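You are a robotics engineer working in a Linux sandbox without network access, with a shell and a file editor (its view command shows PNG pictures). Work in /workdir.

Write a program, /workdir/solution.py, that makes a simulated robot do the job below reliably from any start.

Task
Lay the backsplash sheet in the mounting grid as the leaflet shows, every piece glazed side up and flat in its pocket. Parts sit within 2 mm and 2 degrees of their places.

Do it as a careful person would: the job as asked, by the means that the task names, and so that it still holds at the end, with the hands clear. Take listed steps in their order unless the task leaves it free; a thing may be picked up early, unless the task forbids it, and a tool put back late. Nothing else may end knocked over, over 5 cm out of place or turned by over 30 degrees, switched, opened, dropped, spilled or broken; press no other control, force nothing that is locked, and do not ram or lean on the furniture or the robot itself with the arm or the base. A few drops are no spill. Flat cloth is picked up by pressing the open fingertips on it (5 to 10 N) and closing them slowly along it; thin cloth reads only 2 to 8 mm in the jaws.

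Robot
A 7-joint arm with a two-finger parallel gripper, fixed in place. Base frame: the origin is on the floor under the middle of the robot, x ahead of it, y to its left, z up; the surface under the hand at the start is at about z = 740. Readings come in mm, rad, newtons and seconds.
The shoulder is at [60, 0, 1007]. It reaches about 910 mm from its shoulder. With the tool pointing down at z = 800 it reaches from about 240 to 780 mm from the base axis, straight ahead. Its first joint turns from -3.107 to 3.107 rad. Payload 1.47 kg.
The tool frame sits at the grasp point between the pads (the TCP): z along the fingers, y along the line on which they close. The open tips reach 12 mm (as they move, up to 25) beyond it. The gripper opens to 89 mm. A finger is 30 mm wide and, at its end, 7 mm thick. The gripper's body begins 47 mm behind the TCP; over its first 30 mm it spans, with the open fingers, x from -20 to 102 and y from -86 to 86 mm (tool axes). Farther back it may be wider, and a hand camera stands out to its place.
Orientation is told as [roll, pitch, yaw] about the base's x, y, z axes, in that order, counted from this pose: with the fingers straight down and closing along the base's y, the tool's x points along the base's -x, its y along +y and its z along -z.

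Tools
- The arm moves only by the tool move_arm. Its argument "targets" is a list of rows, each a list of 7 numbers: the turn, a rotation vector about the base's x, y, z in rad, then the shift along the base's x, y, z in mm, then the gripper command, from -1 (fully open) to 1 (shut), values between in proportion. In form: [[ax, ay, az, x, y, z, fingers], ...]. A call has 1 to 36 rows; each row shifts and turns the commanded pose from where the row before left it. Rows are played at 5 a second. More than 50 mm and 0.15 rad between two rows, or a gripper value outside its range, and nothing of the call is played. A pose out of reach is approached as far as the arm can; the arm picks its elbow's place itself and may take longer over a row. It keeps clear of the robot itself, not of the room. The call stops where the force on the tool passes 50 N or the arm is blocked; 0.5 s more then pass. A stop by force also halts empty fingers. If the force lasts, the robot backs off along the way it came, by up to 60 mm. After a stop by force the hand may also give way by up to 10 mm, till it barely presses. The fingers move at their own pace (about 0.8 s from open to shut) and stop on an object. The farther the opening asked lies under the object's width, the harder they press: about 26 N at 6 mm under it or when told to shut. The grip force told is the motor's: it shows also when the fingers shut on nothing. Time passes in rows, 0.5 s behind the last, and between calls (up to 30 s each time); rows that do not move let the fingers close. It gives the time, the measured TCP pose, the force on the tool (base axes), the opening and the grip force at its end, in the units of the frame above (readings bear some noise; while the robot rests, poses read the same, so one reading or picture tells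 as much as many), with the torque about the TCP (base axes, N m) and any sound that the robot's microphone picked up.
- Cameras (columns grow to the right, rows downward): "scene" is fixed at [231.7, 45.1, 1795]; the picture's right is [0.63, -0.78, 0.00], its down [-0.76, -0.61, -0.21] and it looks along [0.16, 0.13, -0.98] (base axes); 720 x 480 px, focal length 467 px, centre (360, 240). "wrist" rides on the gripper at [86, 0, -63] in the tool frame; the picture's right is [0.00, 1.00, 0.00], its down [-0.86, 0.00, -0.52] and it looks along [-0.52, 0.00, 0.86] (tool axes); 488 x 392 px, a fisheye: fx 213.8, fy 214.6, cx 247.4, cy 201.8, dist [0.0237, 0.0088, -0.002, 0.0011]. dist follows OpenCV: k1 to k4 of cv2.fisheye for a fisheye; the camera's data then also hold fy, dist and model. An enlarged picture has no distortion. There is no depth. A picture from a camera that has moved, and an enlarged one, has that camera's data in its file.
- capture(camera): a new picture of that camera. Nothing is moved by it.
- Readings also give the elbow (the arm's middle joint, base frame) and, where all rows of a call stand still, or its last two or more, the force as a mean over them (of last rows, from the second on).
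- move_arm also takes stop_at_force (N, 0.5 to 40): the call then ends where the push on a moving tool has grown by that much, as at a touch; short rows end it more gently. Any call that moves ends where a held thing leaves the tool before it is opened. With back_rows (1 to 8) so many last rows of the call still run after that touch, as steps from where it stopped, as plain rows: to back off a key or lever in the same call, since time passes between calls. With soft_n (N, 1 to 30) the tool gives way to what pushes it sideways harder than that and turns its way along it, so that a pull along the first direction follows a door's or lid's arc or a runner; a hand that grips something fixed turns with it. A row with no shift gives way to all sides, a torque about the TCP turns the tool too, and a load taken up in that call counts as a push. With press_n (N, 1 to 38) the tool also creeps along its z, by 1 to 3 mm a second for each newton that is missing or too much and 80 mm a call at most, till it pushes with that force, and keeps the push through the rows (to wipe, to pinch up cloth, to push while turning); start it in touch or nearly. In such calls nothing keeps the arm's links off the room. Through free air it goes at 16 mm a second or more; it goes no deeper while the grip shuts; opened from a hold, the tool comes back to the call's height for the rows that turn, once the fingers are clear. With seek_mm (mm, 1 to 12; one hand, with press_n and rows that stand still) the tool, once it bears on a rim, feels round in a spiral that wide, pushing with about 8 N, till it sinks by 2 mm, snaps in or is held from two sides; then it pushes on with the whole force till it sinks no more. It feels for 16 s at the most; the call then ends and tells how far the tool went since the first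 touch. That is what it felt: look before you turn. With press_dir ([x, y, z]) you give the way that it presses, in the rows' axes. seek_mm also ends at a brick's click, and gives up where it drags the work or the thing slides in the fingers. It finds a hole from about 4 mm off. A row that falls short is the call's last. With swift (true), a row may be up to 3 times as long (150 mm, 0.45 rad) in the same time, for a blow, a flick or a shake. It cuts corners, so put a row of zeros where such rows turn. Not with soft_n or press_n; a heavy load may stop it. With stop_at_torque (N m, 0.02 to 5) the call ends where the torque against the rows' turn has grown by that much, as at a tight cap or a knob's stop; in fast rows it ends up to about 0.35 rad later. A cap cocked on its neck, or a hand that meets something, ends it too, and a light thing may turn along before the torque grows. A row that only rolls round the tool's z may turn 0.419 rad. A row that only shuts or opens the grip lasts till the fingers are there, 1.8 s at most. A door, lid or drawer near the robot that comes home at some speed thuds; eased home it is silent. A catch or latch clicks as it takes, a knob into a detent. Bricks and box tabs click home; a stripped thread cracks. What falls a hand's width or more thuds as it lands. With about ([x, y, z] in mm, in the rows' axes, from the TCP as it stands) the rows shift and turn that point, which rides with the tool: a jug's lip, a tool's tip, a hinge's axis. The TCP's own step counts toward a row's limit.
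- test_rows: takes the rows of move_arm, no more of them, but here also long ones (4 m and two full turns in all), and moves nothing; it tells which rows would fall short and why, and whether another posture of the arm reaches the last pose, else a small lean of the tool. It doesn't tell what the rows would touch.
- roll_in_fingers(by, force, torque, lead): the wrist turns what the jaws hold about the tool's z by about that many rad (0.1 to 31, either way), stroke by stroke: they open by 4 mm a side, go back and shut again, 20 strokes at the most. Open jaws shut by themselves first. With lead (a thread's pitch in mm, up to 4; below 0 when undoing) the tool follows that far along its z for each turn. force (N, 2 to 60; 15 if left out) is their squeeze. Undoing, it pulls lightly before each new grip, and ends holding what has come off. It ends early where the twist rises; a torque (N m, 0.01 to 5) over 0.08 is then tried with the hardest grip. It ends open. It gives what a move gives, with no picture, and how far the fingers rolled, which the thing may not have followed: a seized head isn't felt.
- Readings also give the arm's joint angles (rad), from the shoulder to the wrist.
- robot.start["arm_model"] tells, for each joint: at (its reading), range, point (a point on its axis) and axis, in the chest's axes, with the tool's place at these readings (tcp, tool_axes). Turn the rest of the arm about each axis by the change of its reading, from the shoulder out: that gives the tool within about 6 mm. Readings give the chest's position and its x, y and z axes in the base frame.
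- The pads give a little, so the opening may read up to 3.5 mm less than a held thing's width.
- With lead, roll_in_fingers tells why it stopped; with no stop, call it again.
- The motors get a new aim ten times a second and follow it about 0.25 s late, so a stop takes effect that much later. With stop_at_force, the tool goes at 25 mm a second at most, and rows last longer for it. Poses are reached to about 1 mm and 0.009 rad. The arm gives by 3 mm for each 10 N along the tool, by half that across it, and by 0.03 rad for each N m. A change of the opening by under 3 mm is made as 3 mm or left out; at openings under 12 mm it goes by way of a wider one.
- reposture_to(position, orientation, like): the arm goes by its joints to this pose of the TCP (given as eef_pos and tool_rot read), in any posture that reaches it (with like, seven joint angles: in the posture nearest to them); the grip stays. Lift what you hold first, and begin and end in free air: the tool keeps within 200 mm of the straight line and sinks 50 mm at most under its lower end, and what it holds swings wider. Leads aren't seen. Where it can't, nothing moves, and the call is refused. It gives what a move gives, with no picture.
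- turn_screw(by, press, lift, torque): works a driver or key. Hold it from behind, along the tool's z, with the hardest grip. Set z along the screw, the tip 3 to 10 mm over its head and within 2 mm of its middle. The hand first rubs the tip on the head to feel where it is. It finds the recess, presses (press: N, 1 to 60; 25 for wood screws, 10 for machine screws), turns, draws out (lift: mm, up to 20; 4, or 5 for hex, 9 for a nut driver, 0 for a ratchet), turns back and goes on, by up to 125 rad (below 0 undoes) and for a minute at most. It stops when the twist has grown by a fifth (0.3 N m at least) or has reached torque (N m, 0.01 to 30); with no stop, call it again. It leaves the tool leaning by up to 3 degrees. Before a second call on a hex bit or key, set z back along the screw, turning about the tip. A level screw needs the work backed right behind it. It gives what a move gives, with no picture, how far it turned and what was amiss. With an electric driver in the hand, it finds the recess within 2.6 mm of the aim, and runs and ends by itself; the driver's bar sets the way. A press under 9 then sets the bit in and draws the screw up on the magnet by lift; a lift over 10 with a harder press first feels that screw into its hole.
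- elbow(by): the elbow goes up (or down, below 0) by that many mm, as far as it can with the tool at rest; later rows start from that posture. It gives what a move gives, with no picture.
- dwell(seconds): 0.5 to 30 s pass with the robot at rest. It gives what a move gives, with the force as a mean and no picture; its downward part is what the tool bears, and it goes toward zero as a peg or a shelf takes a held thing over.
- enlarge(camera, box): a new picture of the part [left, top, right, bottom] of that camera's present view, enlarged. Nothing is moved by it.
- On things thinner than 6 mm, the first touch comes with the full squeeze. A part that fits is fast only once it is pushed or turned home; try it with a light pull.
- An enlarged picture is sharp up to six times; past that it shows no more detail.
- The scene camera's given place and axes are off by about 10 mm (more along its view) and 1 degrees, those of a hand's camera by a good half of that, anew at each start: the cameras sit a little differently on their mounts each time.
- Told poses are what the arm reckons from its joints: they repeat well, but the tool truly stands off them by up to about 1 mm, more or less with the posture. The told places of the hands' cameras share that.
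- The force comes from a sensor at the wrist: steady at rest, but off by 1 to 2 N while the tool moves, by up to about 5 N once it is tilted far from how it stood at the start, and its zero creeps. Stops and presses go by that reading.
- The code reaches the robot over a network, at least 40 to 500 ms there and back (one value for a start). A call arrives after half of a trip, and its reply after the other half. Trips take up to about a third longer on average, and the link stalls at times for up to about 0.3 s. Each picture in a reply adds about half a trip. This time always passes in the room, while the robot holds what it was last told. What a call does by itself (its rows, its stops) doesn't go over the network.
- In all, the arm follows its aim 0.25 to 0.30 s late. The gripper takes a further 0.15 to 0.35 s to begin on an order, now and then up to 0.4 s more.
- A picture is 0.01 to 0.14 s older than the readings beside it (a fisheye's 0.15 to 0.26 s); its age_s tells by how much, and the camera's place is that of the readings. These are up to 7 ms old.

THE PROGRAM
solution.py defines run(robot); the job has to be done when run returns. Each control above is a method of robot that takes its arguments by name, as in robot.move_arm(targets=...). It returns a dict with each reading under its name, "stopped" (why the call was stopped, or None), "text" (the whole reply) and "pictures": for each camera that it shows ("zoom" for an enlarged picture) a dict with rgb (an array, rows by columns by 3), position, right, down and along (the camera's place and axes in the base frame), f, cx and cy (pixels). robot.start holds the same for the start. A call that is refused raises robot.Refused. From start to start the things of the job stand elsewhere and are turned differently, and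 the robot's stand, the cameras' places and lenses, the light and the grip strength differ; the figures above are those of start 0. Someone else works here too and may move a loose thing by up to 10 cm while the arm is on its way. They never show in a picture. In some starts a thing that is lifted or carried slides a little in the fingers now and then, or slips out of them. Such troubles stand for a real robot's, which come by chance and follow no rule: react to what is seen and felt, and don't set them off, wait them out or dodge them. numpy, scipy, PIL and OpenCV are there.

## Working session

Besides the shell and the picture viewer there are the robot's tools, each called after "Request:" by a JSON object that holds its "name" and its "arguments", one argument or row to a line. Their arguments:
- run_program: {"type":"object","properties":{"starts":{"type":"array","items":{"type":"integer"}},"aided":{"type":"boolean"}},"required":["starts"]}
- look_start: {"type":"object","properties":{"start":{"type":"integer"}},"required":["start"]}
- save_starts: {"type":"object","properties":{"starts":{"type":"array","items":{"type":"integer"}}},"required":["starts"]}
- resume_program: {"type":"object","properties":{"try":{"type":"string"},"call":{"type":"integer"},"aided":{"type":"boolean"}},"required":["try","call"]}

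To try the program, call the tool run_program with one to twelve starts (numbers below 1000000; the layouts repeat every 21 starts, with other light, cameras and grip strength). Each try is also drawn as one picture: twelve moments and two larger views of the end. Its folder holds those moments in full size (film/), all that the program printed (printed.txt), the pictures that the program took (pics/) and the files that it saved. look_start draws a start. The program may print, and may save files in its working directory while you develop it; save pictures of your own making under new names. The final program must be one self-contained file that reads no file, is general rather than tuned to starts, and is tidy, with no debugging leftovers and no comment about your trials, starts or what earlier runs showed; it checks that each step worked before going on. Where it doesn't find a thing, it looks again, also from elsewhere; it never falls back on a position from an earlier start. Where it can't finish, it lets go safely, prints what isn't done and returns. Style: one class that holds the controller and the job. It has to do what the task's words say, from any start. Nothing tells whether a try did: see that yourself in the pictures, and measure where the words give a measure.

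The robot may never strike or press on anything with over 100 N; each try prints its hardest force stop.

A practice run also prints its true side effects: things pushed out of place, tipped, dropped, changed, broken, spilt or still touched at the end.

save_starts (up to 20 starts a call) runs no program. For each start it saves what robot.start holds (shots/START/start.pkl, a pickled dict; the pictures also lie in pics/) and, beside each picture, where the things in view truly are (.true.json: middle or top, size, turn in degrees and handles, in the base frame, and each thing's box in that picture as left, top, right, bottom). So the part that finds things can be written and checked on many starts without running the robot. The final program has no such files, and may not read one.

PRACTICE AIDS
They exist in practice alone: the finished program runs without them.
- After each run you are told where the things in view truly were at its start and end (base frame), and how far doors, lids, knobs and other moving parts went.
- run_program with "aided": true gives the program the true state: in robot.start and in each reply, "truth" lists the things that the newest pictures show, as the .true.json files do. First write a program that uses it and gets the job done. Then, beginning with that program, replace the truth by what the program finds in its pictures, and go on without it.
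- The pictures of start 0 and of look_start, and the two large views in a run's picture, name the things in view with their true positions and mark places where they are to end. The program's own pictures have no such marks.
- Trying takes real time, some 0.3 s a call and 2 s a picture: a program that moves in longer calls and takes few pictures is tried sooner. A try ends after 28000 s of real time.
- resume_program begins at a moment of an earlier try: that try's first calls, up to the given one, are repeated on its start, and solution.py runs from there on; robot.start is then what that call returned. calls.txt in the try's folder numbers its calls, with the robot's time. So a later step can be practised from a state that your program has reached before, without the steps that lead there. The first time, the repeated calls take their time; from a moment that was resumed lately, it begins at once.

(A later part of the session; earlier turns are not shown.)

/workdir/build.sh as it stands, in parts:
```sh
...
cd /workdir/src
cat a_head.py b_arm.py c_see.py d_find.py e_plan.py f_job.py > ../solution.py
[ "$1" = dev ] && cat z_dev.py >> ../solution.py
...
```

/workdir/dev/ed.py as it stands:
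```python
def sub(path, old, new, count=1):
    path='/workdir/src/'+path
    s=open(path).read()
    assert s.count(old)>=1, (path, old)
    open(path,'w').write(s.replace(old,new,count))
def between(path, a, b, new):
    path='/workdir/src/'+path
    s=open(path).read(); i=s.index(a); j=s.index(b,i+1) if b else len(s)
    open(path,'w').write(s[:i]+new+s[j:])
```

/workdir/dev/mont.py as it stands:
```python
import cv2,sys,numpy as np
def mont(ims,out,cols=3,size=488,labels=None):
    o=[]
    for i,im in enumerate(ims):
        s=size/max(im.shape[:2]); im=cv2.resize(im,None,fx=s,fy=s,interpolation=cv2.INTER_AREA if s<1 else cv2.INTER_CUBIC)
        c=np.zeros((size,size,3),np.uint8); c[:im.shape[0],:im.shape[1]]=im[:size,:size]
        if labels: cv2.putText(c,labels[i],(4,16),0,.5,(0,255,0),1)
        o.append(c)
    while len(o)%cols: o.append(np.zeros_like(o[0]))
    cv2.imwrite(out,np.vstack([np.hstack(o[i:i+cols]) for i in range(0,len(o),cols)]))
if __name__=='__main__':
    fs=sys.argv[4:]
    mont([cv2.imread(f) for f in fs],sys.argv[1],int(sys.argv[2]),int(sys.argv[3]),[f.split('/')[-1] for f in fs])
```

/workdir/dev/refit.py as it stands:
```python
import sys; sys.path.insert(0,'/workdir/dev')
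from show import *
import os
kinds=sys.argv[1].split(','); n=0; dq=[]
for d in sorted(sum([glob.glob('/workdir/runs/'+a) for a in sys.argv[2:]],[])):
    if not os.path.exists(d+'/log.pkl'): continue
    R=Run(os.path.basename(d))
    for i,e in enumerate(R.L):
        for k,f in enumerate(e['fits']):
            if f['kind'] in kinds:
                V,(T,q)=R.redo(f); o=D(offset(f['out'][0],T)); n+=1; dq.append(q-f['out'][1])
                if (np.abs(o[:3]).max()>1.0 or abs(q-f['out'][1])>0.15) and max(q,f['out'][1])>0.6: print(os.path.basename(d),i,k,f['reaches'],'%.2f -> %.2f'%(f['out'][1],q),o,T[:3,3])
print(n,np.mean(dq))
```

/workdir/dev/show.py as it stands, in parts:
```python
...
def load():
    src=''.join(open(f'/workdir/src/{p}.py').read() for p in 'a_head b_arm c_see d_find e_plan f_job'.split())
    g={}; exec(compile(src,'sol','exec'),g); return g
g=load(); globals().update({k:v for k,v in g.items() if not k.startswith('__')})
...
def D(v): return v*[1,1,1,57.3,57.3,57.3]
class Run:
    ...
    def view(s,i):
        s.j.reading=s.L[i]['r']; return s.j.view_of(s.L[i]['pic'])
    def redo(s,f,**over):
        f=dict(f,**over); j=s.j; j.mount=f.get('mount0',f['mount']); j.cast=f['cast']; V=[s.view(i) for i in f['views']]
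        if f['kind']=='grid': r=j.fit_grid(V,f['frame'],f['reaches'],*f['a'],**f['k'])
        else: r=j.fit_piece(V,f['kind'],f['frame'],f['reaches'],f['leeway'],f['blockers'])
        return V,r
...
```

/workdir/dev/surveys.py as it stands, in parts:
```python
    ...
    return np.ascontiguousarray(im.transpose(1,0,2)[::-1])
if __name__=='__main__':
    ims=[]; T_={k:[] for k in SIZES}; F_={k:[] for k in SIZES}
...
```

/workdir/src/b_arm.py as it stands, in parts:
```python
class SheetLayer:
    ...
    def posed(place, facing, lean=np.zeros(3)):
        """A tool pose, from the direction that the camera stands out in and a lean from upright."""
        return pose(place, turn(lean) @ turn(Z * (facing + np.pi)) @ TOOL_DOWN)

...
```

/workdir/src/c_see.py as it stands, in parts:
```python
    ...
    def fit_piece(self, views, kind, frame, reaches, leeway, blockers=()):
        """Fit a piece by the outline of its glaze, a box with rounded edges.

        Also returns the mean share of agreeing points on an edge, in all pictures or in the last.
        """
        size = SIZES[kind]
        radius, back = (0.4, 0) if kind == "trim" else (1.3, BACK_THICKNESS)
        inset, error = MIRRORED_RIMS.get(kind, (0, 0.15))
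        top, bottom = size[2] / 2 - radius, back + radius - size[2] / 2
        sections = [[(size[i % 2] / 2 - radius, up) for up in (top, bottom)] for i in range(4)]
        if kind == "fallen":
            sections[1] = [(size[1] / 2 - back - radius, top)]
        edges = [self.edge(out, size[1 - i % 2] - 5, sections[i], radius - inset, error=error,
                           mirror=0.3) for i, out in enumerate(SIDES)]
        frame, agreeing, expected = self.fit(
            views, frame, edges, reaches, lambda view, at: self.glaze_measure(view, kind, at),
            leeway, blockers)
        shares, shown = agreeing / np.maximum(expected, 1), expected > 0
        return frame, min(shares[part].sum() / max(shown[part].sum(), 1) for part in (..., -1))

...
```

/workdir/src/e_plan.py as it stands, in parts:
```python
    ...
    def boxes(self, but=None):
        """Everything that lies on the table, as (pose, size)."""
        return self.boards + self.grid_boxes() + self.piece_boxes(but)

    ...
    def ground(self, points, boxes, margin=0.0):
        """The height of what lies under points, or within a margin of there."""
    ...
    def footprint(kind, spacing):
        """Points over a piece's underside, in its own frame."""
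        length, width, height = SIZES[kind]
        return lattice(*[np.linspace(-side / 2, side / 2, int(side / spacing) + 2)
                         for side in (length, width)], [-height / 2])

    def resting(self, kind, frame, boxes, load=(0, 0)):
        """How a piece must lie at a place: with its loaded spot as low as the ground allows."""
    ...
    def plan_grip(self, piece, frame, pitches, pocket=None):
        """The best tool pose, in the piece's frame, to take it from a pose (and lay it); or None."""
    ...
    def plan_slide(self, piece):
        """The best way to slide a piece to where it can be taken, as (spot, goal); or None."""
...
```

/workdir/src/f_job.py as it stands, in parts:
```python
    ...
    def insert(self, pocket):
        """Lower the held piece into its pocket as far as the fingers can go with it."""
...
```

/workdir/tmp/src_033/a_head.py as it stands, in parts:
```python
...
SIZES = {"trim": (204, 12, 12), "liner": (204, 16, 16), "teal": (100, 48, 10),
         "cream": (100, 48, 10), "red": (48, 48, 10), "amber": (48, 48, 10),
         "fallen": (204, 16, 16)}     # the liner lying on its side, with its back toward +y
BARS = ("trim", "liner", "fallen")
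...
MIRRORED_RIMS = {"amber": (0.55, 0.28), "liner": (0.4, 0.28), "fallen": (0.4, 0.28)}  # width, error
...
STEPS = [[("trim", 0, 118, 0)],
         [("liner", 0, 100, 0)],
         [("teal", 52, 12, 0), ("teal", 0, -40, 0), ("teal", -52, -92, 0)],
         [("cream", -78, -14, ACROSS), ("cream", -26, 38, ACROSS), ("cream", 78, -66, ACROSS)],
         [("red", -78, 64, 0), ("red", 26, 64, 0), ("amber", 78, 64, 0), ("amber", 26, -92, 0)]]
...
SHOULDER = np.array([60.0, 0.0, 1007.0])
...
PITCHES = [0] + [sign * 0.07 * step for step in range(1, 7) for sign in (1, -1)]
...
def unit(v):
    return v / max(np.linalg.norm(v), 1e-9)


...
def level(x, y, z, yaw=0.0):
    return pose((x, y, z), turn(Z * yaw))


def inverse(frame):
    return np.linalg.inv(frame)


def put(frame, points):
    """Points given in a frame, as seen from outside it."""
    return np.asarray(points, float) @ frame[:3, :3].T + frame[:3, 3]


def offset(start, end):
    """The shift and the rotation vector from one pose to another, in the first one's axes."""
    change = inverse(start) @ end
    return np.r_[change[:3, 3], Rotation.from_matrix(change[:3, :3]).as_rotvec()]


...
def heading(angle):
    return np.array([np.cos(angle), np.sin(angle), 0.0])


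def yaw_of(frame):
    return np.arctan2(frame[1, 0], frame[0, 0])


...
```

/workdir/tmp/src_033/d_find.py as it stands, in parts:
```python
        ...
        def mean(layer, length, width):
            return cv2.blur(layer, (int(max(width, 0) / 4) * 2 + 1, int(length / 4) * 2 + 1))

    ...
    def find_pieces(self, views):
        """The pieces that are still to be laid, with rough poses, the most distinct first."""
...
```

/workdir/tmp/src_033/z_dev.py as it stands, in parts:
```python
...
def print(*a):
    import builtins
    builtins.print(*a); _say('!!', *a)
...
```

View /workdir/tmp/m1.png

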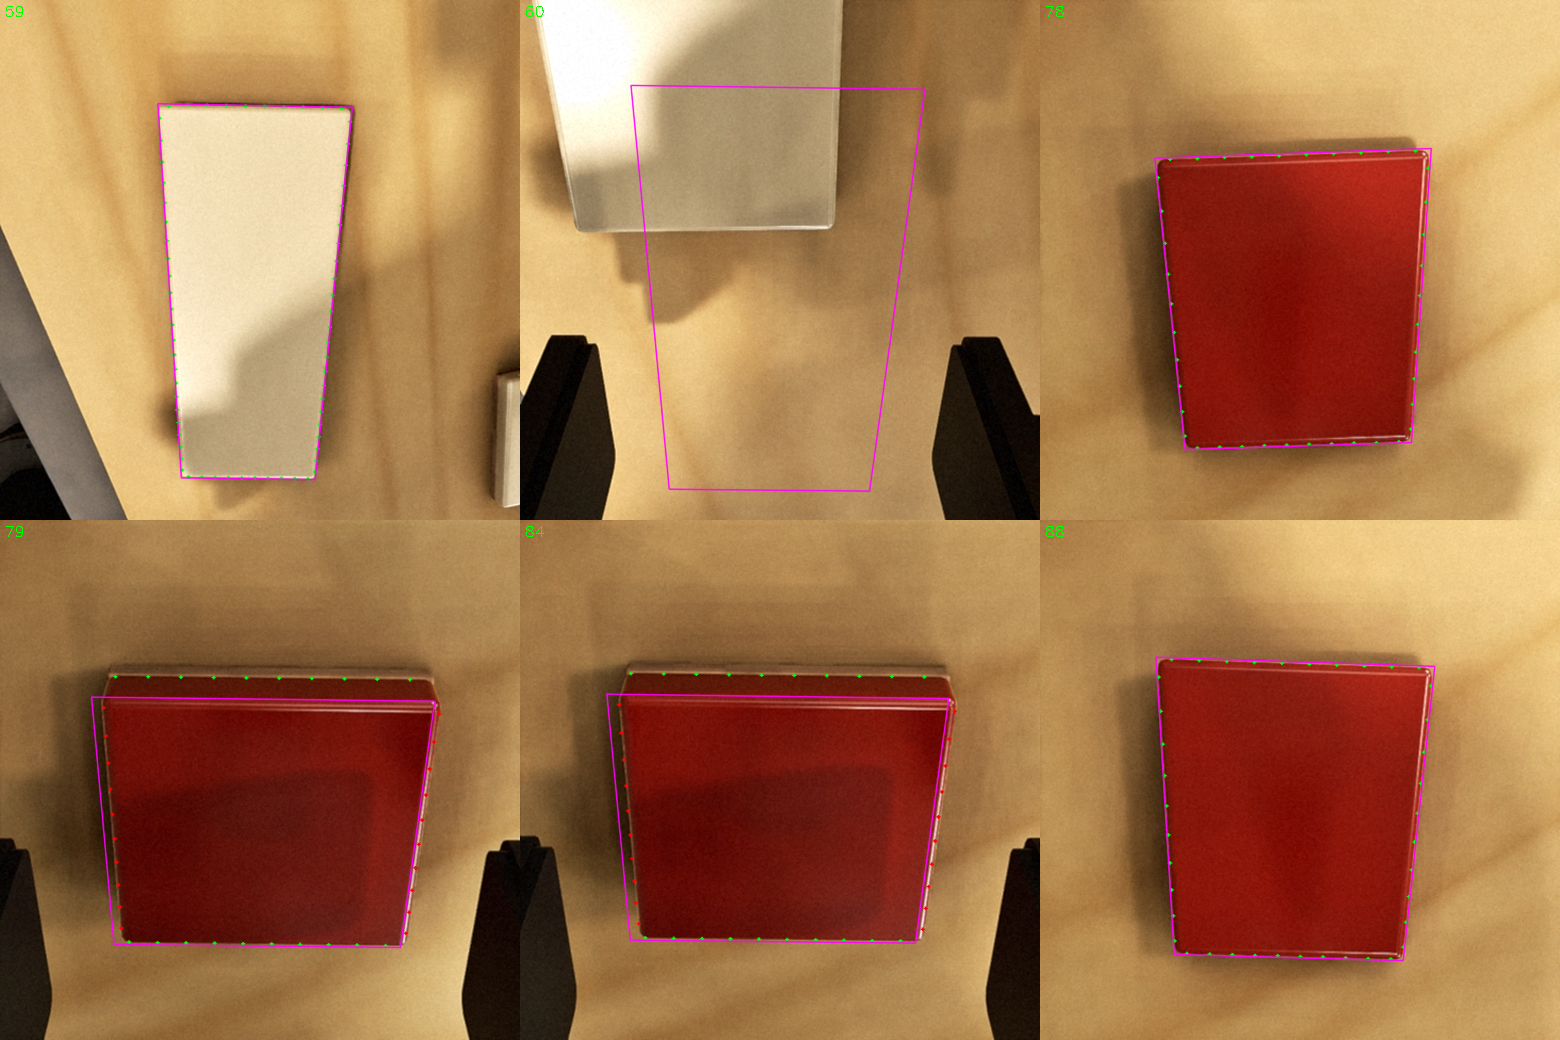

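View /workdir/tmp/m.png

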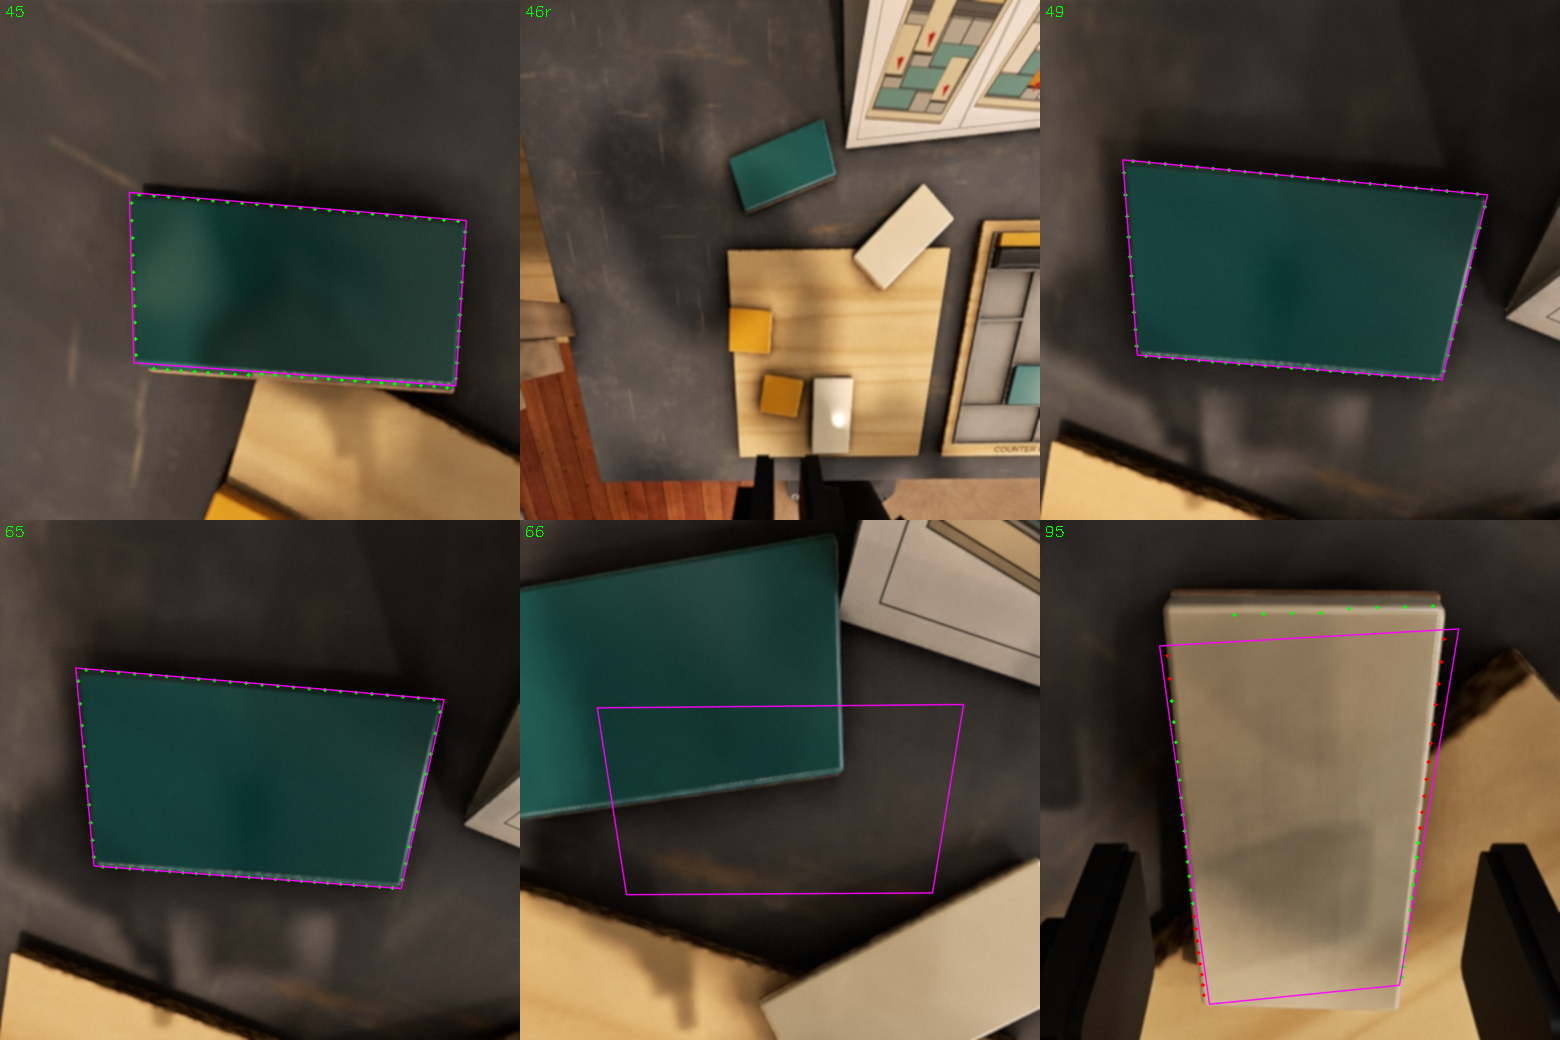

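```bash
cd /workdir; cat dev/t_slide.py; cat > tmp/appr.py <<'EOF'
import sys; sys.path.insert(0,'/workdir/dev')
from show import *
import os
A=[]
for d in sorted(glob.glob('/workdir/runs/03[034]_*')+glob.glob('/workdir/runs/016_*')):
    if not os.path.exists(d+'/log.pkl'): continue
    R=Run(os.path.basename(d))
    for i,e in enumerate(R.L):
        for f in e['fits'][:1]:
            if f['kind']!='grid' and f['reaches']==(4,2.5,1.5):
                V,(T,q)=R.redo(f,views=f['views'][-1:],leeway=(1.5,1.5,0.5,0.015,0.015,0.02))
                o=D(offset(f['frame'],T)); old=max(g['out'][1] for g in e['fits']); A.append([q,old,*o])
                if q<0.75 or old<0.7 or np.abs(o[:3]).max()>1.5: print(os.path.basename(d),i,f['kind'],'old %.2f new %.2f'%(old,q),o)
A=np.array(A); print(len(A),A.mean(0),A.std(0))
EOF
python3 tmp/appr.py
```

```text
import sys,os,time; sys.path.insert(0,'/workdir/dev')
from show import *
def case(run,n,kind,frame,loose_from=None):
    R=Run(run); j=R.j; j.slides=[]
    j.pockets=[SimpleNamespace(kind=k,place=level(x,y,SIZES[k][2]/2,a),filled=False) for st in STEPS for k,x,y,a in st]
    for p in j.pockets[:n]: p.filled=True
    j.aim=j.posed([400,300,900],0.7)
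    p=SimpleNamespace(kind=kind,frame=frame(R)); j.loose=[p]
    G=inverse(j.grid)
    print(run,'piece',put(G,p.frame[:3,3]),'yaw %.0f tilt %.0f'%(np.degrees(yaw_of(G@p.frame)),np.degrees(tilt_of(p.frame))),'boards',[put(G,b[0][:3,3])[:2] for b in j.boards])
    for k in range(3):
        t=time.time(); r=j.plan_slide(p)
        if r is None: print('   none %.1fs'%(time.time()-t)); break
        sh=(r[1][:3,3]-p.frame[:3,3])*(1,1,0)
        print('   spot',r[0],'shift',sh@j.grid[:3,:3],'z %.1f tilt %.0f'%(r[1][2,3],np.degrees(tilt_of(r[1]))),'%.1fs'%(time.time()-t))
        j.slides.append((p.frame[:3,3],unit(sh)))
def last(i): return lambda R:[f for f in R.L[i]['fits'] if f['kind']!='grid'][0]['out'][0]
case('015_start16',3,'teal',last(67))
case('015_start1',6,'cream',lambda R:[f for f in R.L[65]['fits']][-1]['out'][0])
case('016_start1',7,'cream',last(78))
case('016_start1',11,'amber',last(105))
case('016_start19',11,'amber',last(95))
case('016_start2',9,'red',last(81))
case('016_start16',11,'amber',last(97))
016_start16 23 liner old 0.74 new 0.73 [-0.02  0.23 -0.16  0.01  0.01 -0.34]
016_start16 112 amber old 0.98 new 0.88 [ 2.36 -0.24 -0.51 -0.16 -1.15 -0.38]
016_start19 24 liner old 0.69 new 0.72 [ 0.32  0.48 -0.14 -0.03 -0.01 -0.25]
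016_start19 30 teal old 0.96 new 1.00 [-1.76 -0.29 -0.13 -0.05 -0.38 -0.07]
016_start19 97 amber old 0.88 new 1.00 [ 0.81 -1.9  -0.3   0.3  -0.02  0.06]
016_start2 15 trim old 0.57 new 0.69 [-0.18 -1.08 -0.07  0.05  0.22 -0.04]
016_start2 36 teal old 1.00 new 1.00 [-1.6  -0.33 -0.42  0.   -0.75 -0.02]
016_start2 42 teal old 1.00 new 0.95 [-1.69  0.09 -0.64 -0.27 -0.54  0.01]
016_start2 62 cream old 1.00 new 1.00 [-2.33 -0.07 -0.24  0.01 -1.2   0.07]
016_start2 68 cream old 1.00 new 1.00 [-2.03  0.09 -0.17  0.01 -1.13  0.07]
030_start10 31 teal old 1.00 new 1.00 [-1.52 -0.64 -0.07  0.18 -0.73  0.  ]
030_start10 38 teal old 1.00 new 1.00 [-1.54  0.15 -0.16 -0.28 -0.54  0.01]
030_start10 68 cream old 1.00 new 1.00 [ 1.63  0.16  0.22 -0.03  0.94  0.09]
030_start10 75 cream old 1.00 new 1.00 [-2.31 -0.54 -0.73  0.03 -0.57 -0.08]
030_start11 38 teal old 0.92 new 1.00 [-1.66  0.5  -0.47 -0.03 -0.63 -0.22]
030_start11 52 teal old 1.00 new 1.00 [-1.75  0.56 -0.37  0.13 -0.58  0.01]
030_start11 100 amber old 0.90 new 1.00 [-0.69 -1.66 -0.36  0.4   0.13 -0.1 ]
030_start4 30 teal old 1.00 new 1.00 [-1.54  0.24 -0.17  0.2  -0.7  -0.06]
030_start4 37 teal old 1.00 new 1.00 [-1.61  0.01 -0.45  0.36 -0.6  -0.04]
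030_start4 79 cream old 1.00 new 1.00 [-2.84  0.28 -0.04  0.01 -1.32  0.11]
030_start4 111 amber old 0.95 new 1.00 [-0.53 -1.6  -0.01  0.12 -0.07 -0.18]
030_start4 121 amber old 0.93 new 0.97 [-1.96  0.27  0.04 -0.1  -0.13 -0.03]
030_start5 104 amber old 0.88 new 1.00 [ 0.91 -1.98 -0.39  0.36 -0.07 -0.36]
030_start6 24 liner old 0.75 new 0.74 [ 0.01 -0.27  0.12  0.03  0.12 -0.22]
030_start6 31 teal old 1.00 new 0.95 [-1.93 -0.1  -0.14 -0.02 -0.49 -0.14]
030_start6 38 teal old 1.00 new 1.00 [-1.78  0.03 -0.14  0.04 -0.3  -0.14]
030_start6 59 cream old 1.00 new 1.00 [-1.82  0.04 -0.04 -0.01 -0.79  0.03]
030_start6 66 cream old 1.00 new 1.00 [-2.06  0.09  0.06 -0.03 -0.91  0.1 ]
030_start6 97 amber old 0.93 new 0.97 [-1.89  0.3   0.52  0.01 -0.33  0.06]
030_start8 46 teal old 1.00 new 1.00 [-1.56  0.15 -0.52 -0.04 -0.7   0.08]
030_start8 94 cream old 1.00 new 1.00 [-1.74  0.38  0.05 -0.22 -0.97 -0.09]
030_start8 148 amber old 0.96 new 1.00 [-0.27 -4.05  1.1  -1.31  0.04  0.03]
033_start10 41 teal old 1.00 new 1.00 [-1.68 -0.09 -0.08  0.22 -0.72  0.05]
033_start10 48 teal old 1.00 new 1.00 [-1.55 -0.09 -0.18 -0.37 -0.52 -0.04]
033_start10 54 teal old 0.99 new 1.00 [-1.5  -0.52 -0.01 -0.39 -0.49 -0.02]
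033_start10 84 cream old 1.00 new 1.00 [ 1.61  0.01  0.13 -0.04  0.95  0.05]
033_start10 91 cream old 1.00 new 1.00 [-2.07 -1.04 -0.73  0.05 -0.5  -0.17]
033_start13 51 teal old 1.00 new 1.00 [-1.53  0.34 -0.4  -0.44 -0.52  0.06]
033_start13 72 cream old 1.00 new 0.98 [-1.9  -0.05 -0.66  0.06 -0.54 -0.12]
033_start13 93 amber old 0.85 new 0.97 [-1.79  0.29 -0.57  0.02 -0.54 -0.35]
033_start13 103 amber old 0.90 new 0.93 [-1.85 -0.16 -0.18 -0.01 -0.29 -0.22]
033_start14 23 liner old 0.75 new 0.72 [ 0.15  0.24 -0.14  0.01  0.02 -0.18]
033_start14 61 cream old 0.91 new 1.00 [-1.89  0.97 -0.04 -0.02 -0.96  0.15]
033_start14 68 cream old 0.99 new 1.00 [-2.22  0.64 -0.03 -0.17 -1.29  0.16]
033_start14 82 red old 0.60 new 1.00 [ 0.21 -1.3  -0.43  0.22 -0.17  0.26]
033_start14 108 amber old 0.93 new 0.93 [-2.13  0.22 -0.59  0.09 -0.5  -0.57]
033_start15 30 teal old 1.00 new 1.00 [ 1.71  0.39 -0.31 -0.02  0.47 -0.09]
033_start15 45 teal old 1.00 new 1.00 [-1.61  0.25 -0.15 -0.32 -0.41 -0.04]
033_start15 66 cream old 1.00 new 1.00 [-1.79  0.06 -0.12 -0.12 -0.92  0.13]
033_start15 73 cream old 0.75 new 0.99 [-2.27 -0.48 -0.64 -0.06 -0.48 -0.12]
033_start15 110 amber old 1.00 new 1.00 [-1.95 -0.28 -0.26  0.19 -0.35  0.45]
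033_start17 47 teal old 1.00 new 1.00 [-1.53 -0.13 -0.07  0.15 -0.65  0.06]
033_start8 57 cream old 0.47 new 0.72 [ 0.24 -0.31  0.82  0.26  2.94  1.45]
033_start8 71 cream old 0.42 new 0.78 [ 0.62 -0.61 -0.34 -1.17 -0.75  1.8 ]
033_start8 82 cream old 0.48 new 0.72 [-1.61 -0.35  0.29 -0.01  0.56  1.21]
034_start17 31 teal old 1.00 new 1.00 [-1.6   0.05 -0.11  0.08 -0.44 -0.18]
034_start17 38 teal old 1.00 new 1.00 [-1.62  0.04 -0.27  0.08 -0.46 -0.03]
034_start17 59 cream old 1.00 new 1.00 [-1.96 -0.09 -0.19  0.   -1.   -0.04]
034_start17 89 amber old 0.88 new 0.97 [-0.07  1.57  0.69 -0.54 -0.15  0.2 ]
034_start17 99 amber old 0.93 new 1.00 [ 0.12 -2.72 -0.27  0.29  0.25 -0.5 ]
034_start22 38 teal old 1.00 new 1.00 [-1.66  0.54 -0.08  0.13 -0.39 -0.03]
034_start22 52 cream old 1.00 new 1.00 [-1.59  0.36 -0.2  -0.05 -0.77  0.03]
034_start29 95 cream old 0.50 new 1.00 [ 1.45 -1.01 -0.25  0.94  1.03 -0.19]
034_start38 46 teal old 0.67 new 1.00 [-0.22 -1.38 -0.19 -0.18  0.31 -0.05]
034_start38 60 cream old 0.00 new 0.00 [ 0.  0.  0.  0. -0. -0.]
034_start38 65 cream old 0.80 new 1.00 [-1.96 -1.15 -0.22 -0.06 -1.05 -0.03]
034_start38 79 red old 0.57 new 1.00 [-0.76 -1.28 -0.35  0.03  0.36 -0.13]
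034_start38 84 red old 0.50 new 1.00 [-1.56  0.83 -0.43  0.36 -0.03 -0.12]
034_start40 24 liner old 0.74 new 0.74 [ 0.04 -0.49  0.05  0.03  0.16  0.08]
034_start8 24 liner old 0.74 new 0.74 [ 0.02 -0.43  0.07  0.02  0.29  0.15]
034_start8 70 cream old 1.00 new 1.00 [-1.66  0.57 -0.12 -0.11 -0.95 -0.08]
291 [ 0.98  0.95 -0.48 -0.02 -0.06  0.01 -0.06 -0.01] [0.08 0.11 0.86 0.61 0.29 0.31 0.52 0.22]
```

```bash
cd /workdir; python3 - <<'EOF'
import sys; sys.path.insert(0,'/workdir/dev')
from ed import *
sub('c_see.py','''        inset, error = MIRRORED_RIMS.get(kind, (0, 0.15))
''','''        inset, error = MIRRORED_RIMS.get(kind, (0, 0.15))
        error += 0.12 * (len(views) > 1)            # the camera's poses don't quite match
''')
EOF
python3 dev/refit.py teal,cream,red,amber,trim,liner '034_start38' '034_start29' 033_start14 016_start2 033_start17 033_start8| cut -c1-150 | awk '{printf "%s %s %s ", $1,$2,$3; for(i=4;i<=NF;i++) printf "%s ", $i; print ""}' | head -70
```

```text
033_start14 50 0 (3, 2, 1.2) 0.82 -> 0.97 [ 0.13 -0.21 0.01 -0.01 -0.04 0.11] [260.56 409.79 773.23] 
033_start14 75 0 (4, 2.5, 1.5) 0.82 -> 1.00 [-0.2 -0.01 0.04 -0.17 -0.35 -0.18] [576.93 321.4 757.06] 
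033_start14 75 1 (4, 2, 1.2) 0.85 -> 1.00 [-0.16 0. 0. -0. -0. -0.06] [576.89 321.4 757.23] 
033_start14 78 0 (3, 2, 1.2) 0.85 -> 1.00 [-0.02 0.03 -0.03 0.01 0.01 0.34] [343.88 543.79 779.05] 
033_start14 78 1 (6, 3, 2, 1.2) 0.85 -> 1.00 [-0.01 -0.01 0.01 0.01 0.01 0.33] [344.06 543.98 779.27] 
033_start14 82 0 (4, 2.5, 1.5) 0.60 -> 0.97 [-0. -0.45 -0.02 -0.33 -0.05 -0.24] [649.51 291.09 756.71] 
033_start14 82 1 (4, 2, 1.2) 0.53 -> 1.00 [ 0. -0.45 0.05 -0. -0. -0.34] [649.59 291.02 757.14] 
033_start14 87 1 (4, 2, 1.2) 0.80 -> 1.00 [ 0. -0. -0.01 -0. 0. 0.1 ] [649.56 290.95 757.21] 
033_start14 88 0 (3, 2, 1.2) 0.80 -> 1.00 [-0.43 -0.05 0.05 0. -0. -0.14] [649.63 290.6 757.22] 
033_start14 90 0 (3, 2, 1.2) 0.78 -> 1.00 [ 0.76 -0.04 0.03 -0. 0. 0.09] [420.07 474.34 780.28] 
033_start14 90 1 (6, 3, 2, 1.2) 0.78 -> 1.00 [ 0.78 -0.15 0.15 -0.02 -0. 0.09] [420.25 474.53 780.49] 
033_start14 90 2 (10, 5, 2, 1.2) 0.80 -> 1.00 [ 0.53 -2.53 3.04 -2.69 0.01 0.11] [420.22 474.51 780.42] 
033_start14 108 0 (4, 2.5, 1.5) 0.62 -> 0.90 [-0.03 0.01 -0.11 0.17 0.18 -0.02] [155.35 713.74 759.99] 
033_start14 109 0 (3, 2, 1.2) 0.75 -> 0.50 [ 0.1 0.52 0.05 -0. 0.01 0.01] [155.31 712.02 757.31] 
033_start17 47 0 (4, 2.5, 1.5) 0.75 -> 0.97 [-0.14 0.01 0.18 0.06 -0.4 -0.02] [463.82 222.11 757.67] 
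033_start17 48 0 (3, 2, 1.2) 0.76 -> 0.93 [-0.12 -0.03 -0.03 0. -0.02 0.01] [463.45 221.06 757.33] 
033_start17 53 0 (3, 2, 1.2) 0.85 -> 1.00 [ 0.02 0. 0.01 -0. -0. 0. ] [427.64 369.33 778.19] 
033_start17 53 1 (6, 3, 2, 1.2) 0.85 -> 1.00 [ 0.03 0. 0.03 -0. -0.01 0.01] [427.6 369.37 778.21] 
033_start17 90 0 (8, 4, 2.5, 1.5) 0.51 -> 1.00 [-1.26 1.09 -7.68 -1.91 8.35 0.59] [426.81 366.88 767.89] 
033_start17 104 2 (10, 5, 2, 1.2) 0.81 -> 1.00 [ 0.07 0.01 0.08 -0.01 -0. -0.04] [429.48 368.58 778.29] 
033_start8 23 2 (8, 4, 2.5, 1.5) 0.95 -> 0.67 [-0.05 -0.3 0.15 -2.29 -0.11 -0.04] [677.79 89.03 760.54] 
033_start8 34 0 (3, 2, 1.2) 0.84 -> 1.00 [-0.03 -0.07 0. 0. 0. 0.11] [497.83 299.84 767.46] 
033_start8 34 1 (6, 3, 2, 1.2) 0.83 -> 0.98 [-0. 0.02 0.05 0. -0.01 0.01] [497.77 299.9 767.27] 
033_start8 34 2 (10, 5, 2, 1.2) 0.82 -> 0.97 [ 0.47 -0.17 0.29 -0.01 0.1 0.21] [497.28 300.42 767.32] 
033_start8 54 0 (12, 6, 3, 1.5) 0.83 -> 1.00 [ 0.42 -0.4 -5.06 0.9 -7.96 0.52] [208.2 464.59 757.38] 
033_start8 56 0 (8, 4, 2.5, 1.5) 0.73 -> 1.00 [ 1.04 1.1 -4.68 2.6 -4.18 -0.69] [208.22 464.61 757.79] 
033_start8 57 0 (4, 2.5, 1.5) 0.47 -> 1.00 [ 0.85 1.11 -4.71 2.25 -5.63 -1.04] [208.18 464.7 757.63] 
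033_start8 68 0 (12, 6, 3, 1.5) 0.78 -> 1.00 [ 0.36 -0.29 -5.21 0.95 -8.69 0.43] [207.94 464.46 757.43] 
033_start8 70 0 (8, 4, 2.5, 1.5) 0.82 -> 1.00 [ 0.62 0.39 -4.99 -0.01 -7.02 -0.27] [208.06 464.44 757.52] 
033_start8 71 0 (4, 2.5, 1.5) 0.42 -> 1.00 [ 0.64 0.81 -4.98 -0.48 -6.89 -0.74] [208. 464.53 757.44] 
033_start8 79 0 (12, 6, 3, 1.5) 0.77 -> 1.00 [ 0.41 -0.12 -5.18 0.43 -8.36 0.23] [208.19 464.44 757.47] 
033_start8 81 0 (8, 4, 2.5, 1.5) 0.80 -> 1.00 [ 0.88 0.91 -4.87 2.45 -5.13 -0.52] [208.15 464.46 757.7 ] 
033_start8 82 0 (4, 2.5, 1.5) 0.48 -> 1.00 [ 1.26 1.21 -4.98 2.87 -3.26 -0.73] [208.1 464.59 757.58] 
033_start8 90 1 (4, 2, 1.2) 0.62 -> 0.60 [ 1.77 -0. 0.01 0. -0. -0. ] [389.39 340.08 767.32] 
033_start8 117 1 (4, 2, 1.2) 0.25 -> 0.72 [ 0.13 0.04 0.04 0. -0. 0.05] [499.53 372.99 757.5 ] 
034_start29 72 0 (4, 2.5, 1.5) 0.73 -> 0.92 [-0.08 0.26 -0.48 0.44 0.44 -0.2 ] [360.38 654.14 744.39] 
034_start29 72 1 (4, 2, 1.2) 0.69 -> 0.93 [-0.01 0.33 -0.07 0. -0. -0.26] [360.38 654.19 744.63] 
034_start29 95 0 (4, 2.5, 1.5) 0.50 -> 1.00 [-0.01 -0.06 -0.01 -0.07 -0.05 0.04] [395.93 558.34 755.37] 
034_start29 95 2 (4, 2, 1.2) 0.46 -> 0.62 [-0.02 -0. 0. 0. -0. -0.24] [394.42 558.65 756.6 ] 
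034_start29 110 0 (3, 2, 1.2) 0.82 -> 1.00 [ 0.03 0.02 0.02 -0. 0. 0.05] [681.82 181.91 756.29] 
034_start29 112 0 (3, 2, 1.2) 0.78 -> 1.00 [ 0.13 0.28 0.1 -0.01 0.01 0.1 ] [444.3 430.26 778.37] 
034_start29 112 1 (6, 3, 2, 1.2) 0.78 -> 1.00 [ 0.23 0.25 0.23 -0. -0.02 0.05] [444.2 430.17 778.26] 
034_start29 112 2 (10, 5, 2, 1.2) 0.80 -> 1.00 [ 0.76 0.06 0.75 0. -0.36 -0.14] [444.24 430.21 778.23] 
034_start29 123 0 (3, 2, 1.2) 0.75 -> 1.00 [ 0.04 -0.15 0.03 0. 0.01 -0.06] [632.9 293.14 756.41] 
034_start29 125 0 (3, 2, 1.2) 0.80 -> 1.00 [ 0.09 0.18 0.09 -0. 0.01 0.13] [516.42 355.73 774.69] 
034_start29 125 1 (6, 3, 2, 1.2) 0.82 -> 1.00 [ 0.28 0.13 0.36 0. -0.02 0.12] [516.44 355.75 774.75] 
034_start29 125 2 (10, 5, 2, 1.2) 0.88 -> 1.00 [ 1.29 -0.15 1.62 0. -1.55 -0.22] [516.45 355.76 774.66] 
034_start29 130 0 (3, 2, 1.2) 0.85 -> 1.00 [ 0.27 -0.07 0.03 0.01 -0. 0.09] [181.46 530.98 756.69] 
034_start38 30 0 (4, 2.5, 1.5) 0.83 -> 0.99 [ 0.01 0.04 -0.07 -0.09 0.05 -0.1 ] [157.07 424.3 758.41] 
034_start38 37 1 (4, 2, 1.2) 0.69 -> 0.95 [-0.04 0.36 -0.02 -0. -0. 0.29] [462.51 223.6 757.37] 
034_start38 46 0 (4, 2.5, 1.5) 0.64 -> 1.00 [-0.04 -0.38 -0.07 -0.18 0.01 0.05] [ 10.58 590.26 757.39] 
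034_start38 46 1 (4, 2, 1.2) 0.67 -> 1.00 [-0.02 -0.2 -0.04 0. -0. -0.09] [ 10.64 590.2 757.38] 
034_start38 47 0 (3, 2, 1.2) 0.83 -> 1.00 [ 0. -0.06 -0.01 0. -0.01 0.08] [ 10.85 590.18 757.39] 
034_start38 53 0 (4, 2.5, 1.5) 0.75 -> 1.00 [ 0.02 0.4 -0.02 -0.24 0.07 0.1 ] [522.55 171.14 757.63] 
034_start38 53 1 (4, 2, 1.2) 0.75 -> 1.00 [-0.02 0.35 -0.09 -0. -0. -0.05] [522.51 171.01 757.43] 
034_start38 65 1 (4, 2, 1.2) 0.76 -> 1.00 [-0.02 0.35 -0.09 -0. -0. -0.01] [ 82.19 582.93 757.43] 
034_start38 79 0 (4, 2.5, 1.5) 0.57 -> 1.00 [ 0.01 -0.4 0.23 -0.22 -0.62 0.03] [558.41 269.4 757.5 ] 
034_start38 79 1 (4, 2, 1.2) 0.50 -> 1.00 [ 0. -0.42 -0.04 -0. -0. -0.02] [558.35 269.36 757.39] 
034_start38 84 0 (4, 2.5, 1.5) 0.50 -> 0.80 [-0.58 -0. 0.54 -1.48 0.24 0.06] [558.31 269.61 757.55] 
034_start38 84 1 (4, 2, 1.2) 0.50 -> 0.93 [-0.54 -0.01 -0.01 -0. 0. -0.02] [558.25 269.55 757.38] 
034_start38 91 0 (8, 4, 2.5, 1.5) 0.78 -> 1.00 [ 0. -0.03 0.06 -0.12 0.31 -0.07] [625.6 331.55 754.25] 
034_start38 91 2 (4, 2, 1.2) 0.50 -> 0.72 [ 0.04 1.36 0.03 -0. -0. -0.28] [625.26 331.27 745.37] 
034_start38 93 0 (4, 2.5, 1.5) 0.72 -> 1.00 [-0.14 0.01 0.28 -0.89 0.12 -0.02] [569.59 260.52 757.47] 
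034_start38 93 1 (4, 2, 1.2) 0.75 -> 1.00 [ 0.12 -0.03 -0.07 -0. -0. -0. ] [569.51 260.47 757.4 ] 
034_start38 94 0 (3, 2, 1.2) 0.82 -> 1.00 [-0.06 -0.12 0.1 -0.01 -0. -0.18] [569.93 260.12 757.48] 
034_start38 96 0 (3, 2, 1.2) 0.82 -> 1.00 [-0.21 -0.1 0.07 0.01 0. 0.01] [369.28 500.29 779.31] 
034_start38 96 1 (6, 3, 2, 1.2) 0.80 -> 1.00 [-0.19 -0.28 0.29 -0.01 0. 0.01] [369.61 500.62 779.69] 
034_start38 96 2 (10, 5, 2, 1.2) 0.85 -> 1.00 [-0.45 -1.35 1.53 -1.25 -0. -0.21] [369.6 500.61 779.49] 
034_start38 100 0 (4, 2.5, 1.5) 0.75 -> 1.00 [ 0.01 -0.23 0.05 -0.3 -0.16 0.04] [641.91 336.52 745.53] 
034_start38 100 1 (4, 2, 1.2) 0.75 -> 1.00 [-0.02 0.11 -0.05 0. -0. 0.13] [641.81 336.56 745.39] 
```

```bash
cd /workdir; cat dev/surveys.py | head -40; cat > dev/t_far.py <<'EOF'
import sys,os,time,pickle; sys.path.insert(0,'/workdir/dev')
from show import *
def bench(run):
    R=Run(run); j=R.j; j.slides=[]
    j.pockets=[SimpleNamespace(kind=k,place=level(x,y,SIZES[k][2]/2,a),filled=False) for st in STEPS for k,x,y,a in st]
    fn=f'/workdir/tmp/loose_{run}.pkl'
    if not os.path.exists(fn):
        i=[i for i,e in enumerate(R.L) for f in e['fits'] if f['reaches']==(8,4,2.5)][-1 if 0 else 0]
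        P=j.find_pieces([R.view(k) for k in (i-1,i,i+1)]); 
        for p in P: p.frame=j.resting(p.kind,p.frame,j.boards)
        pickle.dump([(p.kind,p.frame) for p in P],open(fn,'wb'))
    j.all=[SimpleNamespace(kind=k,frame=f) for k,f in pickle.load(open(fn,'rb'))]
    j.aim=j.posed([400,300,900],0.7); return j
def solve(j,p,pocket):
    path=[]
    for k in range(6):
        if j.plan_grip(p,p.frame,PITCHES if p.kind in BARS else PITCHES[:3],pocket) is not None: return True,path
        r=j.plan_slide(p)
        if r is None: return j.plan_grip(p,p.frame,PITCHES) is not None,path+['carry']
        sh=(r[1][:3,3]-p.frame[:3,3])*(1,1,0); j.slides.append((p.frame[:3,3],unit(sh))); path.append(np.round(sh@j.grid[:3,:2])); p.frame=r[1]
    return False,path
if __name__=='__main__':
  rng=np.random.default_rng(int(sys.argv[1])); n=bad=0
  for run in sys.argv[3:]:
    j=bench(run); G=inverse(j.grid)
    for t in range(int(sys.argv[2])):
        while True:
            p0=j.all[rng.integers(len(j.all))]; k=[q.kind for q in j.pockets].index(p0.kind)
            for i,q in enumerate(j.pockets): q.filled=i<k
            later={q.kind for q in j.pockets[k:]}
            j.loose=[q for q in j.all if q is not p0 and q.kind in later]
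            f=level(*(p0.frame[:3,3]+heading(rng.uniform(0,6.28))*rng.uniform(50,100)),yaw_of(p0.frame)+rng.uniform(-.3,.3))
            pts=put(f,j.footprint(p0.kind,6)); u=j.ground(pts,j.boxes(),2.0)
            if np.ptp(u)>0.5 or u.max()>j.table+13 or np.hypot(*f[:2,3])>790 or put(G,pts)[:,1].min()<-140: continue
            f[2,3]=u.max()+SIZES[p0.kind][2]/2; pts=put(f,j.footprint(p0.kind,6))
            if any((np.abs(put(inverse(a),pts))-b/2).max(1).min()<0 for a,b in j.leaflet): continue
            break
        p=SimpleNamespace(kind=p0.kind,frame=f); j.loose.append(p); j.slides=[]
        ok,path=solve(j,p,j.pockets[k]); n+=1; bad+=not ok
        if not ok or len(path)>1: print(run,ok,p.kind,put(G,f[:3,3]).round(),'yaw %.0f'%np.degrees(yaw_of(G@f)),'r %.0f'%np.linalg.norm((f[:3,3]-SHOULDER)[:2]),*path,flush=True)
  print(n,bad)
EOF
(time python3 dev/t_far.py 1 40 034_start29 034_start22 033_start14 > tmp/a.txt) 2>&1 | grep real & python3 dev/t_far.py 1 40 034_start17 033_start10 033_start13 > tmp/b.txt; wait; cat tmp/a.txt tmp/b.txt
```

```text
from show import *
import re,json,os
def surveys(pattern):
    """yield (name, run, views, known) for each survey in the runs; sets run.j up as it was then"""
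    for d in sorted(glob.glob('/workdir/runs/'+pattern)):
        if not os.path.exists(d+'/dev.txt'): continue
        R=Run(os.path.basename(d)); lines=open(d+'/dev.txt').read().split('\n'); j=R.j
        s=int(d.split('start')[1])%21
        truth=[t for f in glob.glob(f'/workdir/shots/{s}/pics/000_*.true.json') for t in json.load(open(f))['things'] if 'board' not in t['name'] and 'grid' not in t['name'] and 'leaflet' not in t['name']]
        known=[('?',np.array(t['centre']),t['yaw']) for t in truth]
        for l in lines:
            m=re.match(r'\s+locate (\w+) \[(.*?)\] yaw(\S+) .* (\d\.\d\d) #',l)
            if m and float(re.search(r'free \[.*?\] \S+ \S+ (\S+)',l)[1])>0.85: known.append((m[1],np.array(m[2].split(),float),float(m[3])))
        filled=0; done=set()
        for l in lines:
            if 'fill =====' in l: filled+=1
            if 'find_pieces trim' in l:
                n=int(l.split('#')[1])
                mids=[i for i in range(max(n-6,0),n+1) if any(f['kind']=='grid' and f['reaches']==(8,4,2.5) for f in R.L[i]['fits'])]
                m=mids[-1]; f=R.L[m]['fits'][0]; j.mount=f['mount']; j.cast=f['cast']
                j.grid=[f for i in range(m,n+1) for f in R.L[i]['fits'] if f['kind']=='grid'][-1]['out'][0]
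                j.pockets=[SimpleNamespace(kind=kind, place=level(x, y, SIZES[kind][2] / 2, angle), filled=False) for step in STEPS for kind,x,y,angle in step]
                for p in j.pockets[:filled]: p.filled=True
                yield f'{os.path.basename(d)}#{m}',R,[R.view(i) for i in (m-1,m,m+1)],known
def right(kind,T,known):
    per=90 if kind in('red','amber') else 180
    return any(k in(kind,'?') and np.linalg.norm(c[:2]-T[:2,3])<11 and abs((np.degrees(yaw_of(T))-y+per/2)%per-per/2)<11 for k,c,y in known)
def chart_image(j,views,marks):
    ch=j.bench_chart(views,22,2.0,j.leaflet); im=np.uint8(ch.rgb[...,::-1]).copy()
    for T,size,col in marks:
        P=put(inverse(j.grid)@T,np.array([[-1,-1,0],[1,-1,0],[1,1,0],[-1,1,0]])*np.array(size)/2)
        cv2.polylines(im,[np.int32(np.c_[(P[:,1]+280)/2,(P[:,0]+580)/2]*16)],True,col,1,cv2.LINE_AA,4)
    return np.ascontiguousarray(im.transpose(1,0,2)[::-1])
if __name__=='__main__':
    ims=[]; T_={k:[] for k in SIZES}; F_={k:[] for k in SIZES}
    for pat in sys.argv[1:]:
      for name,R,views,known in surveys(pat):
        j=R.j; marks=[]; bad=[]
        P=j.find_pieces(views)
        for p in P:
real	0m42.451s
034_start29 False teal [-356.  178.   -7.] yaw -168 r 757 carry
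120 1
120 0
```

```bash
cd /workdir; sed -i 's/if np.ptp(u)>0.5 or/if np.linalg.norm((f[:3,3]-SHOULDER)[:2])<float(os.environ.get("RMIN",0)) or np.ptp(u)>0.5 or/; s/np.hypot(\*f\[:2,3\])>790/np.hypot(*f[:2,3])>float(os.environ.get("RMAX",790))/' dev/t_far.py
export RMIN=735 RMAX=830; python3 dev/t_far.py 1 25 034_start29 034_start22 033_start14 > tmp/a.txt & python3 dev/t_far.py 1 25 034_start17 033_start10 033_start13 > tmp/b.txt; wait; cat tmp/a.txt tmp/b.txt
```

```text
034_start29 False teal [-367.  202.   -7.] yaw -164 r 783 carry
034_start29 False teal [-356.  178.   -7.] yaw -168 r 757 carry
034_start29 False teal [-395.  216.   -7.] yaw -158 r 808 carry
034_start29 False teal [-373.  210.   -7.] yaw -161 r 793 carry
034_start29 False teal [-390.  176.   -7.] yaw -150 r 770 carry
034_start29 False teal [-362.  200.   -7.] yaw -172 r 779 carry
75 6
75 0
```

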